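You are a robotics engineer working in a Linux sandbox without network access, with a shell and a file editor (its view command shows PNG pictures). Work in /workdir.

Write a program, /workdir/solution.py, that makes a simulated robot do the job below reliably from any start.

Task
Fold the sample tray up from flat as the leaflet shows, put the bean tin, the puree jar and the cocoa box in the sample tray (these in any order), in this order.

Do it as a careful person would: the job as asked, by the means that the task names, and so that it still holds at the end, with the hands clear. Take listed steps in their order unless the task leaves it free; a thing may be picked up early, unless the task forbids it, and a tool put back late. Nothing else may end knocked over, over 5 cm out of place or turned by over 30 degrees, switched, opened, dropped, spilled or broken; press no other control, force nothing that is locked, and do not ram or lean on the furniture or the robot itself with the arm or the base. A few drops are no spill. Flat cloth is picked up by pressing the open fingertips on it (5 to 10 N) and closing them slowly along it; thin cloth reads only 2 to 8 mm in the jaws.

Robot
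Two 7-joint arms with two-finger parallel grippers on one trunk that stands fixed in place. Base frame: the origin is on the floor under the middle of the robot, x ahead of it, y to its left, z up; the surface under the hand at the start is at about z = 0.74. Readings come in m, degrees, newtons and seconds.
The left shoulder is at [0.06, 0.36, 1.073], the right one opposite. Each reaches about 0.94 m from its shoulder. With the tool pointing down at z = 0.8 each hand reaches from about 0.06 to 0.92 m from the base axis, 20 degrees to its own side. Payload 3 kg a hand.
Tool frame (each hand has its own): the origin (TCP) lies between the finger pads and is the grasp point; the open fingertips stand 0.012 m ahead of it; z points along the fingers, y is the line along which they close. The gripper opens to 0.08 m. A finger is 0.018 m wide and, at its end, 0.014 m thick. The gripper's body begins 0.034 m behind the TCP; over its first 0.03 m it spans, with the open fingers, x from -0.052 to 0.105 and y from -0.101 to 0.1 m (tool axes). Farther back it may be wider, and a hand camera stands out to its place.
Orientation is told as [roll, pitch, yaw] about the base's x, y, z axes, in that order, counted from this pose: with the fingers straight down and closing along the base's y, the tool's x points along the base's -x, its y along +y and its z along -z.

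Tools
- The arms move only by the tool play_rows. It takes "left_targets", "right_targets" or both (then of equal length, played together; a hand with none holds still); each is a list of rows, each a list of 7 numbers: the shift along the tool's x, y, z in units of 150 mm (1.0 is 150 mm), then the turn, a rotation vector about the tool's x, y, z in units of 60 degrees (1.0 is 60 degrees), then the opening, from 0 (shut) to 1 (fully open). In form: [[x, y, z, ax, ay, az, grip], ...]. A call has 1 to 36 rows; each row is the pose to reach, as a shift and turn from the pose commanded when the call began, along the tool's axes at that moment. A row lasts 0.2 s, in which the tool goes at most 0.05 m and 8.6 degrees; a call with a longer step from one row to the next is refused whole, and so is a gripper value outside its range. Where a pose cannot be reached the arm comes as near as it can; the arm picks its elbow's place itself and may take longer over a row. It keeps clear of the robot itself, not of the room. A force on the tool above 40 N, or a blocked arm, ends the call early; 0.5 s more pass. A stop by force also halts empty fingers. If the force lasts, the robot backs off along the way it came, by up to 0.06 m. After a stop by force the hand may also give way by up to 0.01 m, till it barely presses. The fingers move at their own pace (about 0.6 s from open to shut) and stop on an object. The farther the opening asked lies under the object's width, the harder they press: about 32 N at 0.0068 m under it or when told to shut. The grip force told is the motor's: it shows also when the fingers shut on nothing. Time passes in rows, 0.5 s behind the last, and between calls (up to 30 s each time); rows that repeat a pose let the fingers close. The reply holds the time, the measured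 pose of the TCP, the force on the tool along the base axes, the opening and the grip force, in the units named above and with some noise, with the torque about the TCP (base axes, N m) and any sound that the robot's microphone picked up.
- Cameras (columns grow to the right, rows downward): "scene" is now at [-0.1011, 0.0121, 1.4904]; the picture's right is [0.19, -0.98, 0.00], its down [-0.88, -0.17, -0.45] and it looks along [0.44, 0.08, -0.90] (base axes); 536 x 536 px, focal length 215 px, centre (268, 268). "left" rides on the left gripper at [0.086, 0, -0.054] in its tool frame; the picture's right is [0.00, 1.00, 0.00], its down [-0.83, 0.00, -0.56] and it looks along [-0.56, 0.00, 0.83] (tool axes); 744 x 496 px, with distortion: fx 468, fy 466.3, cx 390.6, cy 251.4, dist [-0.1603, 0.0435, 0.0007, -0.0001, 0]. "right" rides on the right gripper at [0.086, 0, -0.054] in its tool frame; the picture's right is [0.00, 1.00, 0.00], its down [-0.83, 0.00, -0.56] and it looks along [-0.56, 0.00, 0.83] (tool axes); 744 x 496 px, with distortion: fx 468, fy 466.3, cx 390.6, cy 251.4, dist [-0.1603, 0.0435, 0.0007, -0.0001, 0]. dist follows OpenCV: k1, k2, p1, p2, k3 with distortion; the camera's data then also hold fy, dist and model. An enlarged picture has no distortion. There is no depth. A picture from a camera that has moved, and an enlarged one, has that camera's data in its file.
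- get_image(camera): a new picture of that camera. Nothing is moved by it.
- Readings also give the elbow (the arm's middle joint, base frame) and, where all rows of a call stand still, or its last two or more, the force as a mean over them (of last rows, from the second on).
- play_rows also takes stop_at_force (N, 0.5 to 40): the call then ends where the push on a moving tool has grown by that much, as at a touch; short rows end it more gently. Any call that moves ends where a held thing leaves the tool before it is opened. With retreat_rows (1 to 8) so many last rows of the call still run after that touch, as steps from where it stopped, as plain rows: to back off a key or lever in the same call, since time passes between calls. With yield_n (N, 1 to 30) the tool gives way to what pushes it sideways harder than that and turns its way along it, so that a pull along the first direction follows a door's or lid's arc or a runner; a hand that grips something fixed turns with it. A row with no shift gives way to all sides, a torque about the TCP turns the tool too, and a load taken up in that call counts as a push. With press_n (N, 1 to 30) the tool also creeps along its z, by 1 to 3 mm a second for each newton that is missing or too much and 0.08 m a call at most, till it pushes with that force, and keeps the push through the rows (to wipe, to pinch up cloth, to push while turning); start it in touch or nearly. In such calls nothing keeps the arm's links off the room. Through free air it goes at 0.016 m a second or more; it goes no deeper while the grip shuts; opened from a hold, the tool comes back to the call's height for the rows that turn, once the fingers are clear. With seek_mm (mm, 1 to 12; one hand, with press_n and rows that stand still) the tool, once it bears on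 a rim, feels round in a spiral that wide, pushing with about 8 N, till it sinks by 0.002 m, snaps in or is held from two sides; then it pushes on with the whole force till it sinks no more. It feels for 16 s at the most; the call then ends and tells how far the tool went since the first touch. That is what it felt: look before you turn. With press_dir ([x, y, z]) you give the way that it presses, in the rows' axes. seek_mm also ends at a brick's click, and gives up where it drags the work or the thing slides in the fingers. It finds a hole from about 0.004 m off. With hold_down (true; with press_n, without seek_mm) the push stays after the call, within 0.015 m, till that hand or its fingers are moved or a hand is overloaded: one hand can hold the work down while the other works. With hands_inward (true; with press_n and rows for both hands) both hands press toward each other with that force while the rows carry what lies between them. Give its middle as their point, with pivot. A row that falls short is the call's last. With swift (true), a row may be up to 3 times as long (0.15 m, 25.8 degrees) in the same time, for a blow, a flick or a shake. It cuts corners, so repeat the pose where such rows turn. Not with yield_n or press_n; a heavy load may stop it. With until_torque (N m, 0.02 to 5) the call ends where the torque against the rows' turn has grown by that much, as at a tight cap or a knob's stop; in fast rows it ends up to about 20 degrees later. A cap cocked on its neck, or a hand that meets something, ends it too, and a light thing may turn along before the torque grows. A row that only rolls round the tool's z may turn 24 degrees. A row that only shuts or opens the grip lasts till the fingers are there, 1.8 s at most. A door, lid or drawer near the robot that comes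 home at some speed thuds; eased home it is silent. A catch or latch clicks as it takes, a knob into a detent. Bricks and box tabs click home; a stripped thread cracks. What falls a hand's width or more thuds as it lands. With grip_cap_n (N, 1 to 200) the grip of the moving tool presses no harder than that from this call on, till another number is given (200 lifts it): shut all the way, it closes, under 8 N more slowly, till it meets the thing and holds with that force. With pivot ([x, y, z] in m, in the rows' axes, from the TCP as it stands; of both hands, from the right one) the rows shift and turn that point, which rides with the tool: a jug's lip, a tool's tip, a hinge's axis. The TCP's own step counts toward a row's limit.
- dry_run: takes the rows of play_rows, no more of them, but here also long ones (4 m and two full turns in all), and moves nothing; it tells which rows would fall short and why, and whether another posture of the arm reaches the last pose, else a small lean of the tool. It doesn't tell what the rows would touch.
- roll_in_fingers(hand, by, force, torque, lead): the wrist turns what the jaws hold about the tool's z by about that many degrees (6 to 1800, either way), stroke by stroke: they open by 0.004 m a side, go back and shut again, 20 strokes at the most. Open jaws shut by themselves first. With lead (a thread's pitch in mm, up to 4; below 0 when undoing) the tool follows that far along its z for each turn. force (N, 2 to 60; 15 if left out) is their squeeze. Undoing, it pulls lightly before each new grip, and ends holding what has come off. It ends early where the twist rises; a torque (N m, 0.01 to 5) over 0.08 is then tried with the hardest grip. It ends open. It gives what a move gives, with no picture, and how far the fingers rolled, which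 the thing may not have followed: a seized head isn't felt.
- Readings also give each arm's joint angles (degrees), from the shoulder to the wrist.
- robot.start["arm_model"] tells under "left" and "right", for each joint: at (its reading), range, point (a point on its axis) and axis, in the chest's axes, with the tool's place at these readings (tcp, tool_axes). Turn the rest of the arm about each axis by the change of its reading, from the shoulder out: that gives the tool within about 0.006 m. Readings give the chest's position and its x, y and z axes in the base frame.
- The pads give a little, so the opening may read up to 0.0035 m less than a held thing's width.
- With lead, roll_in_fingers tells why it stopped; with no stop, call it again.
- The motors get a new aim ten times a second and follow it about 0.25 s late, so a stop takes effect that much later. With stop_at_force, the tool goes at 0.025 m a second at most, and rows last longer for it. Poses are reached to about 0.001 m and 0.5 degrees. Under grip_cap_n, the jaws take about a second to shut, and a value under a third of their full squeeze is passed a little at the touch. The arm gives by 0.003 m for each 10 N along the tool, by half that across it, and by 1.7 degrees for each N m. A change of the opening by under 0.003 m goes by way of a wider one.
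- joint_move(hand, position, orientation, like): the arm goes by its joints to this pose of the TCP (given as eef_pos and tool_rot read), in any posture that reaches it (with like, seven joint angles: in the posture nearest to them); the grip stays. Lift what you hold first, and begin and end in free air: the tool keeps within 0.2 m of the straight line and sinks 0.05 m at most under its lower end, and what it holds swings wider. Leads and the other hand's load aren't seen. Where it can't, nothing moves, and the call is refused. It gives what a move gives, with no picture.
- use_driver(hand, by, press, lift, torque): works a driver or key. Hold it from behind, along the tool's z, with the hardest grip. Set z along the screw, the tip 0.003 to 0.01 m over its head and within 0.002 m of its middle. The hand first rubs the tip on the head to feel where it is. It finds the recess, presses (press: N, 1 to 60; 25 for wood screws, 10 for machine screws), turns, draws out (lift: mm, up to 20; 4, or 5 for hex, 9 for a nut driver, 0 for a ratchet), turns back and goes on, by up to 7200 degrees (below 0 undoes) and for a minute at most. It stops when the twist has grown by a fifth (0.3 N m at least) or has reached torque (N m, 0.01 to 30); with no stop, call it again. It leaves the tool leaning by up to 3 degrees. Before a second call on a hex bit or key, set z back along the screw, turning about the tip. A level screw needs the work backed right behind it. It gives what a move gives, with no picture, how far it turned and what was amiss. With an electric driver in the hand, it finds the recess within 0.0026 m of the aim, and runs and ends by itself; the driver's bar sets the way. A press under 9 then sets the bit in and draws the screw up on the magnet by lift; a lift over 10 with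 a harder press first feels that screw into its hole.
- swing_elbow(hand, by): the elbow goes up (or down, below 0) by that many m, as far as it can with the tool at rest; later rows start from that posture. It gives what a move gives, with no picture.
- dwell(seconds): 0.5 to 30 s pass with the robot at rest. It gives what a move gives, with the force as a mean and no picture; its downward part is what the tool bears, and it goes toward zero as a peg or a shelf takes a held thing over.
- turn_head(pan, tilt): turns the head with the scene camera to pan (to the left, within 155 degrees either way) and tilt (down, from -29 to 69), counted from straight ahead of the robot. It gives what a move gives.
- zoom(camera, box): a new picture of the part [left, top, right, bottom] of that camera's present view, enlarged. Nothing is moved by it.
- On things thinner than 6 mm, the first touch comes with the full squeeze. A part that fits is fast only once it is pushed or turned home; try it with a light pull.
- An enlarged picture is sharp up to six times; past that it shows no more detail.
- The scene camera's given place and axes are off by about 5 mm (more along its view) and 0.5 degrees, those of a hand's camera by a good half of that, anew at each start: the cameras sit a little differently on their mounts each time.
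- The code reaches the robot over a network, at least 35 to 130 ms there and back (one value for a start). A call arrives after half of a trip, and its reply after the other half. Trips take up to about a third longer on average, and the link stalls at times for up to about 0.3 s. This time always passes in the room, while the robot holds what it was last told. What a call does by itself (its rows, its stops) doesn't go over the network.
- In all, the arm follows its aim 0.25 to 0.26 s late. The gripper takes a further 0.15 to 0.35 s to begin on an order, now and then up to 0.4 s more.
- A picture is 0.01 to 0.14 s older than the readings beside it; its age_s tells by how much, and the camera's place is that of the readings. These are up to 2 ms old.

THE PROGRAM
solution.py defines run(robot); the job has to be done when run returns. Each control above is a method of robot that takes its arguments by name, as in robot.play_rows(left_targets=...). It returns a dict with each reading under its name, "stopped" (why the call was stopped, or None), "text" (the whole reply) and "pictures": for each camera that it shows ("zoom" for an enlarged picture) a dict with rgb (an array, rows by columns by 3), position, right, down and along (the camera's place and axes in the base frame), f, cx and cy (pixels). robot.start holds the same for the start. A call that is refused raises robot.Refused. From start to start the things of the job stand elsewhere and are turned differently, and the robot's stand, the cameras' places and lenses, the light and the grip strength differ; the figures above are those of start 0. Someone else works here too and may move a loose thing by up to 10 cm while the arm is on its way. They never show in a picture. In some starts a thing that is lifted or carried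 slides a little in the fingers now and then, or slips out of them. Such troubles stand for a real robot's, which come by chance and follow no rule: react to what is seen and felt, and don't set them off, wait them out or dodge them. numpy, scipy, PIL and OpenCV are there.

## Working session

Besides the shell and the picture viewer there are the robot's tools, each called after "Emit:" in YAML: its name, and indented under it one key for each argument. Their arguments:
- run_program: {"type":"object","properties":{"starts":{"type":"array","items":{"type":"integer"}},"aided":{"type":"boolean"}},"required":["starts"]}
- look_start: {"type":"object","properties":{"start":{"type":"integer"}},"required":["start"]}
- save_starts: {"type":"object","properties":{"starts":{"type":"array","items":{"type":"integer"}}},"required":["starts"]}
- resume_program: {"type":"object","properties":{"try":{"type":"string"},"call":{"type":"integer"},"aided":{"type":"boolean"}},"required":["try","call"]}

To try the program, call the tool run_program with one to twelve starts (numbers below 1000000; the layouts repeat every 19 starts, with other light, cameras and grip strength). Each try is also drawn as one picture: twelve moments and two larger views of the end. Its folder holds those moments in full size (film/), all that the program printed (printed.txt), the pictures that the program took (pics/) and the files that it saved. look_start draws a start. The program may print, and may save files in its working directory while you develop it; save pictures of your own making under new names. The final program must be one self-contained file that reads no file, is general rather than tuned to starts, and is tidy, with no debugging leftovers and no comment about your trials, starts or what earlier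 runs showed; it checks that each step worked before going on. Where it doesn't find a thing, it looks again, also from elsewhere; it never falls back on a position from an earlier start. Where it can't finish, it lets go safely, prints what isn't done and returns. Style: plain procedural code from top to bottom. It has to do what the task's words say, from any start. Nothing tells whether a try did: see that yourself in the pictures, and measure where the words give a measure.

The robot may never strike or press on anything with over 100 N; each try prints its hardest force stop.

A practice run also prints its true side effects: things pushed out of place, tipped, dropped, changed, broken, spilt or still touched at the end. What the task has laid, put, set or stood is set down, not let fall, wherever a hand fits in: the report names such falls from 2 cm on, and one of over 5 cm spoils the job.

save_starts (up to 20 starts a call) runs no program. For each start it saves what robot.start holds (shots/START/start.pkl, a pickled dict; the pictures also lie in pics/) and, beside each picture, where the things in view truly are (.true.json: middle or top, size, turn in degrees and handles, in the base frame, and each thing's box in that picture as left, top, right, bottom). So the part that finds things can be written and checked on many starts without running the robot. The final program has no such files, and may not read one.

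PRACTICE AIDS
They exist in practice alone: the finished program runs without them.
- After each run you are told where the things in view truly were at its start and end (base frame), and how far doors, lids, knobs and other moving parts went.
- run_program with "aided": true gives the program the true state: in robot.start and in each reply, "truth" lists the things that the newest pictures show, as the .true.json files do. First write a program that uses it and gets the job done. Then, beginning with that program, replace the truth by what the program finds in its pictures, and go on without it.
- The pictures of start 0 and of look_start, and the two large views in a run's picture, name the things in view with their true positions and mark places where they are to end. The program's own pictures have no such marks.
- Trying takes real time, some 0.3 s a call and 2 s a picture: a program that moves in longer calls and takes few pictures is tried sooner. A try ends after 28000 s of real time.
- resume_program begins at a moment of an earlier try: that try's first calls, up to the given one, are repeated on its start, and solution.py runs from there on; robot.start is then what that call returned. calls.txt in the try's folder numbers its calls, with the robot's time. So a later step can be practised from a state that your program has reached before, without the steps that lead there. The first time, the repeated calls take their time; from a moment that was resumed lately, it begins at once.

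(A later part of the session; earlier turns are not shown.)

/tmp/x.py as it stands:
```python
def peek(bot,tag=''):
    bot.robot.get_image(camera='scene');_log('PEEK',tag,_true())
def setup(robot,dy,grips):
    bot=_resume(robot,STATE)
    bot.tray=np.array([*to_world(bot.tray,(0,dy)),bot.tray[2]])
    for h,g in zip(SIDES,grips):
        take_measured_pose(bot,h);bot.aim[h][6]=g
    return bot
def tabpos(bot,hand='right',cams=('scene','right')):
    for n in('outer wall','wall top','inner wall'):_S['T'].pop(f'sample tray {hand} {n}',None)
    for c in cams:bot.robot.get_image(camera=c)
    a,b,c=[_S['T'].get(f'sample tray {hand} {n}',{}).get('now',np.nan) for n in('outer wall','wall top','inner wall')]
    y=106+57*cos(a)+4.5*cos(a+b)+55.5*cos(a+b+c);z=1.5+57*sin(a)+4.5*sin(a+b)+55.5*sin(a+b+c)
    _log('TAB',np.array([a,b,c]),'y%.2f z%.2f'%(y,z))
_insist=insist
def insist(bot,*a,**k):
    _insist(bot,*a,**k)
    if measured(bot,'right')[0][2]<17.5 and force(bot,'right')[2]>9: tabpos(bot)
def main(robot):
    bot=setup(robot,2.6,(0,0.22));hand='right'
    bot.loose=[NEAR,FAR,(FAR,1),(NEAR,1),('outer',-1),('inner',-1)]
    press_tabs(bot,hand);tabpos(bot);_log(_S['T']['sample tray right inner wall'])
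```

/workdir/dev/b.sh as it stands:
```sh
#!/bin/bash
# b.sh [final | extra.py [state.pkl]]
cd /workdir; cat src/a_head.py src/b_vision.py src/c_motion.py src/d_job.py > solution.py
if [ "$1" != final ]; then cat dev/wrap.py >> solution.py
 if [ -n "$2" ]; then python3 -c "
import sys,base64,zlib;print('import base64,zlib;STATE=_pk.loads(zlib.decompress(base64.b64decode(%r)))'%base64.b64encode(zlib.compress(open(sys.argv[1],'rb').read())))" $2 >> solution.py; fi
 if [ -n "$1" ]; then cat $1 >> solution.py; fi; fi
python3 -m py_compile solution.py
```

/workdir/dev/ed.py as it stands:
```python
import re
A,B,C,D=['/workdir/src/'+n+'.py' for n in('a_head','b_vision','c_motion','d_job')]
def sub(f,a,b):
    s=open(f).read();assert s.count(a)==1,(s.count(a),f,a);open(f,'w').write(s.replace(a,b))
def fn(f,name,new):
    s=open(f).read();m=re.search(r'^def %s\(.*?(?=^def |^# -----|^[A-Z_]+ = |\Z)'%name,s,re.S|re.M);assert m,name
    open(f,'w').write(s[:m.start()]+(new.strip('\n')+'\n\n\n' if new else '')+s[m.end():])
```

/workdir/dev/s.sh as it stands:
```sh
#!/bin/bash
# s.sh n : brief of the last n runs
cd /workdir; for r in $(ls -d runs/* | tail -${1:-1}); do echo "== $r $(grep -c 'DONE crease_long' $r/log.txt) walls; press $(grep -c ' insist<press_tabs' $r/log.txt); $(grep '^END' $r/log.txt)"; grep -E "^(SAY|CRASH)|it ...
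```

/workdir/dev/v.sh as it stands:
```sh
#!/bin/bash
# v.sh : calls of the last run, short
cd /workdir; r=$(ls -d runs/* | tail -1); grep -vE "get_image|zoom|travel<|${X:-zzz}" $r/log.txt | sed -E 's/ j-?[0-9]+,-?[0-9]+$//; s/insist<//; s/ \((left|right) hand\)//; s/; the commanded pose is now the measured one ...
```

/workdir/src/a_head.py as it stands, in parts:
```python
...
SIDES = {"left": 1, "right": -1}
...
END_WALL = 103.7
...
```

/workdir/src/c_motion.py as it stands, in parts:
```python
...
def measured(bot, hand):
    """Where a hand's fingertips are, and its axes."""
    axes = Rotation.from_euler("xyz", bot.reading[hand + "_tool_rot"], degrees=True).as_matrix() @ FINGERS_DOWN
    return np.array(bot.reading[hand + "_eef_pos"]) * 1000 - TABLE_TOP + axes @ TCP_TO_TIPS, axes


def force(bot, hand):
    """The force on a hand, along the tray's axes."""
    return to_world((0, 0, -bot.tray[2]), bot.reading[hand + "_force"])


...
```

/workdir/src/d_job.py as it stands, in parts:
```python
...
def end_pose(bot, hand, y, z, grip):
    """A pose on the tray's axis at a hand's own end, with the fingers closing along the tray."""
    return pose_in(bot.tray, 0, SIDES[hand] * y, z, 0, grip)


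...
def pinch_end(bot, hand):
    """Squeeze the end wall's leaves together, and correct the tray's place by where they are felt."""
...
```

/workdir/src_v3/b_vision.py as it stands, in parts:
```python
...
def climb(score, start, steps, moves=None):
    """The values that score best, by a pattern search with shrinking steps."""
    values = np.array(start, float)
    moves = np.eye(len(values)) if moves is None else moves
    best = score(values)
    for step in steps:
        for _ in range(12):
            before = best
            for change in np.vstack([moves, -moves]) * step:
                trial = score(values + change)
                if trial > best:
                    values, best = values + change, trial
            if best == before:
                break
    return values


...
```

```bash
cd /workdir; C=400 dev/v.sh | grep -B1 -E "^TAB" | grep -v "^--" | sed -E 's/^#[0-9]+ \S+ r //; s/ t[0-9]+$//' | paste - - | head -44
```

```text
[-0.3 -103.2 15.4] F [-2.3 0.8 12.0] g10.5	TAB [90.1 54.5 120.4] y97.40 z5.82
[-0.1 -102.9 14.7] F [-1.5 -0.5 17.0] g10.6	TAB [89.8 62.0 112.9] y97.11 z5.36
[-0.0 -103.0 14.3] F [-4.9 1.8 17.0] g10.7	TAB [89.6 67.2 108.0] y97.23 z5.00
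[-0.0 -102.9 14.4] F [-3.4 2.8 16.4] g10.8	TAB [89.6 69.4 105.7] y97.07 z4.85
[-0.0 -102.9 14.3] F [-0.9 2.7 16.5] g10.8	TAB [89.5 70.9 104.2] y97.04 z4.75
[0.1 -103.0 14.2] F [-3.3 3.7 16.5] g10.8	TAB [89.5 71.9 103.4] y97.20 z4.66
[0.2 -103.1 14.1] F [-1.5 3.9 17.8] g10.8	TAB [89.5 73.6 101.6] y97.07 z4.54
[0.2 -103.2 13.9] F [-0.8 7.2 17.3] g10.8	TAB [89.4 74.9 100.5] y97.23 z4.44
[0.3 -103.4 13.6] F [-1.8 6.0 21.0] g10.8	TAB [89.4 75.7 99.8] y97.31 z4.37
[0.3 -103.4 13.7] F [-3.0 8.1 17.8] g10.6	TAB [89.4 75.7 99.7] y97.22 z4.38
[0.3 -103.5 13.6] F [-4.5 11.0 20.4] g10.5	TAB [89.4 75.7 99.7] y97.22 z4.38
[0.3 -103.5 13.6] F [-4.2 10.4 20.8] g10.5	TAB [89.4 75.7 99.7] y97.22 z4.38
[0.4 -103.7 13.7] F [-3.0 13.9 17.2] g10.5	TAB [89.4 75.7 99.7] y97.22 z4.38
[0.4 -103.7 13.7] F [-1.6 13.5 20.1] g10.5	TAB [89.4 75.7 99.7] y97.22 z4.38
[0.4 -103.8 13.6] F [-1.1 14.0 18.8] g10.5	TAB [89.4 75.7 99.7] y97.22 z4.38
[0.5 -104.1 13.7] F [-1.3 15.0 19.2] g10.6	TAB [89.4 75.7 99.7] y97.22 z4.38
[0.5 -104.2 13.7] F [-1.0 15.9 18.6] g10.8	TAB [89.4 75.7 99.7] y97.22 z4.38
[0.6 -105.0 13.4] F [-0.5 17.3 18.2] g11.0	TAB [89.4 75.7 99.7] y97.22 z4.38
[0.6 -105.0 13.4] F [-2.1 16.9 21.5] g10.9	TAB [89.4 75.7 99.7] y97.22 z4.38
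[-0.1 -103.2 13.8] F [-3.0 -0.4 11.9] g9.6	TAB [90.3 73.4 103.3] y98.48 z4.34
[-0.0 -102.9 13.8] F [-4.7 -3.0 18.0] g9.5	TAB [90.5 73.2 103.5] y98.47 z4.33
[0.1 -102.9 13.8] F [-2.7 -1.7 19.4] g9.5	TAB [90.5 73.2 103.4] y98.38 z4.33
[0.3 -102.8 13.8] F [-6.5 -2.6 25.1] g9.5	TAB [90.5 73.5 103.2] y98.47 z4.30
[0.8 -102.8 13.9] F [-6.2 -2.9 25.5] g9.5	TAB [90.5 73.5 103.2] y98.47 z4.30
[0.9 -102.9 13.8] F [-4.8 -1.1 24.1] g9.5	TAB [90.3 73.5 103.1] y98.38 z4.34
[0.9 -102.9 13.8] F [-4.7 -0.3 25.0] g9.5	TAB [90.3 73.5 103.1] y98.38 z4.34
[0.8 -103.4 13.7] F [-3.8 1.0 23.3] g10.2	TAB [89.6 74.6 102.0] y98.39 z4.35
[0.8 -103.4 13.7] F [-4.5 1.3 23.7] g10.2	TAB [89.6 74.6 102.0] y98.39 z4.35
[0.8 -103.5 13.7] F [-4.4 3.9 26.7] g10.2	TAB [89.5 74.6 102.0] y98.39 z4.36
[0.8 -103.5 13.7] F [-4.8 3.5 26.3] g10.3	TAB [89.5 74.6 102.0] y98.39 z4.36
[0.9 -103.5 13.7] F [-4.1 7.6 22.8] g10.5	TAB [89.5 74.7 102.0] y98.49 z4.35
[0.9 -103.5 13.7] F [-4.9 4.4 26.1] g10.4	TAB [89.5 74.7 102.0] y98.49 z4.35
[0.9 -103.6 13.7] F [-4.8 9.1 28.3] g10.5	TAB [89.5 74.7 102.0] y98.49 z4.35
[0.9 -103.6 13.7] F [-3.2 9.9 25.7] g10.6	TAB [89.5 74.7 102.0] y98.49 z4.35
[0.9 -103.7 13.7] F [-4.0 11.9 24.6] g10.9	TAB [89.5 74.7 102.0] y98.49 z4.35
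[0.9 -103.7 13.7] F [-4.2 12.7 24.7] g10.9	TAB [89.5 74.7 102.0] y98.49 z4.35
[0.9 -103.8 13.7] F [-3.5 13.9 24.5] g10.7	TAB [89.5 74.7 102.0] y98.49 z4.35
[1.0 -103.8 13.7] F [-2.9 14.3 26.8] g10.7	TAB [89.5 74.7 102.0] y98.49 z4.35
[1.0 -104.0 13.7] F [-4.3 16.9 25.4] g10.8	TAB [89.5 74.7 102.0] y98.49 z4.35
[1.1 -104.3 13.5] F [-3.6 18.6 24.6] g11.1	TAB [89.5 74.7 102.0] y98.49 z4.35
[0.4 -103.9 14.3] F [0.7 -5.0 9.4] g9.9	TAB [90.5 68.4 107.4] y97.72 z4.73
[1.0 -103.4 13.8] F [-3.5 -4.5 10.8] g10.2	TAB [90.5 73.8 101.6] y97.20 z4.36
[1.1 -103.4 13.7] F [-3.0 -5.4 12.6] g10.3	TAB [90.5 73.8 101.6] y97.20 z4.36
[1.1 -103.4 13.7] F [-5.9 -3.2 12.9] g10.3	TAB [90.5 73.9 101.5] y97.20 z4.35
```

```bash
cd /workdir; cat > /tmp/e.py <<'E'
import sys;sys.path.insert(0,'dev')
from ed import *
fn(D,'press_tabs','''
def press_tabs(bot, hand):
    """Hold the end wall's leaves so that the tabs stand over the slots, and press its top down with the palm."""
    for gap, lean in GAPS:
        pinch_end(bot, hand)
        # Now the fingers only keep the wall upright: a hard grip or lean would take up the palm's push.
        y, z, grip = END_WALL, 14.5, gap / 80
        insist(bot, {hand: [end_pose(bot, hand, y - 1, 22, 0.13), end_pose(bot, hand, y - 1, 16.5, 0.13)]}, 2, 3)
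        insist(bot, {hand: [end_pose(bot, hand, y, 16.5, grip)]}, rest=8, grip_cap_n=12)
        for _ in range(9):
            if bot.clicks >= 2:
                break
            insist(bot, {hand: [end_pose(bot, hand, y, z, grip)]}, 0.5, 2)
            _, outward, upward = force(bot, hand) * (1, SIDES[hand], 1)
            y += np.clip((outward - lean) / 8, -0.4, 0.8)
            z -= np.clip((30 - upward) / 6, -1, 1.8)
        insist(bot, {hand: [end_pose(bot, hand, y, measured(bot, hand)[0][2] + 0.5, grip)]}, 2, 2)
        if bot.clicks >= 2:
            return
''')
E
python3 /tmp/e.py; echo "GAPS=((4,2),(5,2),(5.6,2))" >> /tmp/x.py; sed -i 's/>9: tabpos/>-5: tabpos/' /tmp/x.py; dev/b.sh /tmp/x.py runs/047_start25/state305.pkl
cat > dev/t.sh <<'E'
C=400 /workdir/dev/v.sh | grep -B1 -E "^TAB" | grep -v "^--" | sed -E 's/^#[0-9]+ \S+ [lr] //; s/ t[0-9]+$//' | paste - - | head -${1:-44}
E
chmod +x dev/t.sh
```

```text
(no output)
```

Emit:
resume_program:
  try: "047_start25"
  call: 334
  aided: true

```text
start 25: the program ran to its end; ended at 730 s after 37 calls; force stops 0; side effects: sample tray right side is still touched; sample tray right inner is still touched; sample tray front is still touched; sample tray back is still touched; sample tray right roll is still touched; picture: runs/054_start25/film.png
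truly, at the start (base frame, m): sample tray middle [0.439, 0.051, 0.741], turned -125.0 degrees; bean tin middle [0.406, 0.418, 0.765], turned 130.0 degrees; sample tray inside top [0.443, 0.049, 0.742], turned -125.0 degrees; puree jar middle [0.317, -0.173, 0.764], turned 150.0 degrees; cocoa box middle [0.573, -0.136, 0.763], turned 43.0 degrees; sample tray left inner wall middle [0.552, 0.211, 0.741], turned to 0.0 degrees (shut 90.0, open 0.0); sample tray left wall top middle [0.535, 0.186, 0.741], turned to 0.0 degrees (shut 90.0, open 0.0); sample tray left front ear middle [0.44, 0.214, 0.741], turned to 0.0 degrees (shut 90.0, open 0.0); sample tray left outer wall middle [0.517, 0.161, 0.741], turned to 0.0 degrees (shut 90.0, open 0.0); sample tray left back ear middle [0.592, 0.106, 0.741], turned to 0.0 degrees (shut 90.0, open 0.0); sample tray right back ear middle [0.439, -0.111, 0.741], turned to 0.0 degrees (shut 90.0, open 0.0); leaflet middle [0.802, -0.025, 0.873], turned -94.0 degrees; sample tray front wall middle [0.362, 0.106, 0.741], turned to 0.0 degrees (shut 90.0, open 0.0); sample tray back wall middle [0.517, -0.003, 0.741], turned to 0.0 degrees (shut 90.0, open 0.0); sample tray right outer wall middle [0.362, -0.058, 0.741], turned to 0.0 degrees (shut 90.0, open 0.0); sample tray right wall top middle [0.344, -0.084, 0.741], turned to 0.0 degrees (shut 90.0, open 0.0)
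truly, at the end (base frame, m): sample tray middle [0.443, -0.001, 0.741], turned -91.0 degrees; bean tin middle [0.406, 0.418, 0.765], turned 130.0 degrees; sample tray inside top [0.447, -0.001, 0.742], turned -91.0 degrees; puree jar middle [0.364, -0.41, 0.764], turned 150.0 degrees; sample tray right outer wall middle [0.441, -0.107, 0.77], turned to 89.5 degrees (shut 90.0, open 0.0); sample tray right inner wall middle [0.441, -0.103, 0.77], turned to 91.8 degrees (shut 90.0, open 0.0); sample tray right wall top middle [0.441, -0.105, 0.798], turned to 88.6 degrees (shut 90.0, open 0.0); sample tray right front ear middle [0.402, -0.105, 0.77], turned to 89.5 degrees (shut 90.0, open 0.0); sample tray left front ear middle [0.405, 0.103, 0.77], turned to 88.6 degrees (shut 90.0, open 0.0); sample tray left back ear middle [0.483, 0.102, 0.771], turned to 88.0 degrees (shut 90.0, open 0.0); sample tray left outer wall middle [0.444, 0.133, 0.741], turned to 0.1 degrees (shut 90.0, open 0.0); sample tray front wall middle [0.374, -0.001, 0.769], turned to 85.1 degrees (shut 90.0, open 0.0); sample tray back wall middle [0.511, -0.002, 0.769], turned to 84.6 degrees (shut 90.0, open 0.0); sample tray left inner wall middle [0.445, 0.194, 0.741], turned to -0.0 degrees (shut 90.0, open 0.0); leaflet middle [0.802, -0.025, 0.873], turned -94.0 degrees
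truly, parts that move: sample tray left inner wall turns from 90 (shut) to 0 (open) degrees: 0 at the start, 0 to 0 on the way, -0 at the end; sample tray left wall top turns from 90 (shut) to 0 (open) degrees: 0 at the start, 0 to 0 on the way, 0 at the end; sample tray left front ear turns from 90 (shut) to 0 (open) degrees: 0 at the start, 0 to 88.6 on the way, 88.6 at the end; sample tray left outer wall turns from 90 (shut) to 0 (open) degrees: 0 at the start, 0 to 0.1 on the way, 0.1 at the end; sample tray left back ear turns from 90 (shut) to 0 (open) degrees: 0 at the start, 0 to 88 on the way, 88 at the end; sample tray right back ear turns from 90 (shut) to 0 (open) degrees: 0 at the start, 0 to 0 on the way, 0 at the end; sample tray front wall turns from 90 (shut) to 0 (open) degrees: 0 at the start, 0 to 87.6 on the way, 85.1 at the end; sample tray back wall turns from 90 (shut) to 0 (open) degrees: 0 at the start, 0 to 84.6 on the way, 84.6 at the end
```

```bash
cd /workdir; dev/t.sh
```

```text
[-1.0 -103.4 15.7] F [-0.6 0.4 2.3] g9.9	TAB [90.3 49.6 125.3] y97.62 z6.09
[-0.6 -104.7 15.2] F [-2.6 -2.2 5.9] g6.5	TAB [90.4 54.8 124.7] y101.81 z5.57
[-0.4 -104.8 15.1] F [-3.9 -2.2 8.4] g6.5	TAB [90.4 55.3 124.3] y101.88 z5.53
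[-0.2 -104.8 15.0] F [-2.7 1.3 12.4] g6.5	TAB [90.4 55.7 123.9] y101.87 z5.51
[-0.1 -104.8 15.1] F [-4.8 -1.9 20.0] g6.6	TAB [90.2 60.4 119.4] y101.88 z5.21
[0.1 -104.8 14.8] F [-5.9 -2.3 20.8] g6.4	TAB [90.0 64.9 115.1] y101.92 z4.91
[0.2 -104.7 14.1] F [-6.1 -2.9 22.8] g6.7	TAB [89.9 70.8 109.2] y101.76 z4.49
[0.5 -105.0 12.8] F [-3.0 -3.6 21.7] g6.6	TAB [89.6 86.3 94.2] y102.01 z3.32
[0.7 -104.9 12.5] F [-4.1 -4.7 24.8] g6.6 heard: click click	TAB [89.7 88.5 91.9] y101.90 z3.14
[0.6 -105.0 12.6] F [1.3 3.5 3.3] g6.6	TAB [89.5 88.6 91.8] y101.90 z3.15
DONE press_tabs 35 None	TAB [89.5 88.6 91.8] y101.90 z3.15
```

```bash
cd /workdir; cat > /tmp/e.py <<'E'
import sys;sys.path.insert(0,'dev')
from ed import *
sub(D,"in GAPS:","in ((4.2, 2), (5, 2), (3.5, 1), (5.6, 3), (4.2, 4), (6.2, 2)):")
sub(D,"        for _ in range(9):\n            if bot.clicks","        for _ in range(12):\n            if bot.clicks")
sub(D,"(30 - upward) / 6","(31 - upward) / 7")
sub(D,"# Now the fingers only keep the wall upright: a hard grip or lean would take up the palm's push.","# The fingers just lay the inner wall against the ears: a hard grip or lean would take up the palm's push.")
E
python3 /tmp/e.py; dev/b.sh; sed -i "s/grep -c ' insist<press_tabs'/grep -cE ' insist<(press_tabs|pinch_end)'/" dev/s.sh
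```

```text
(no output)
```

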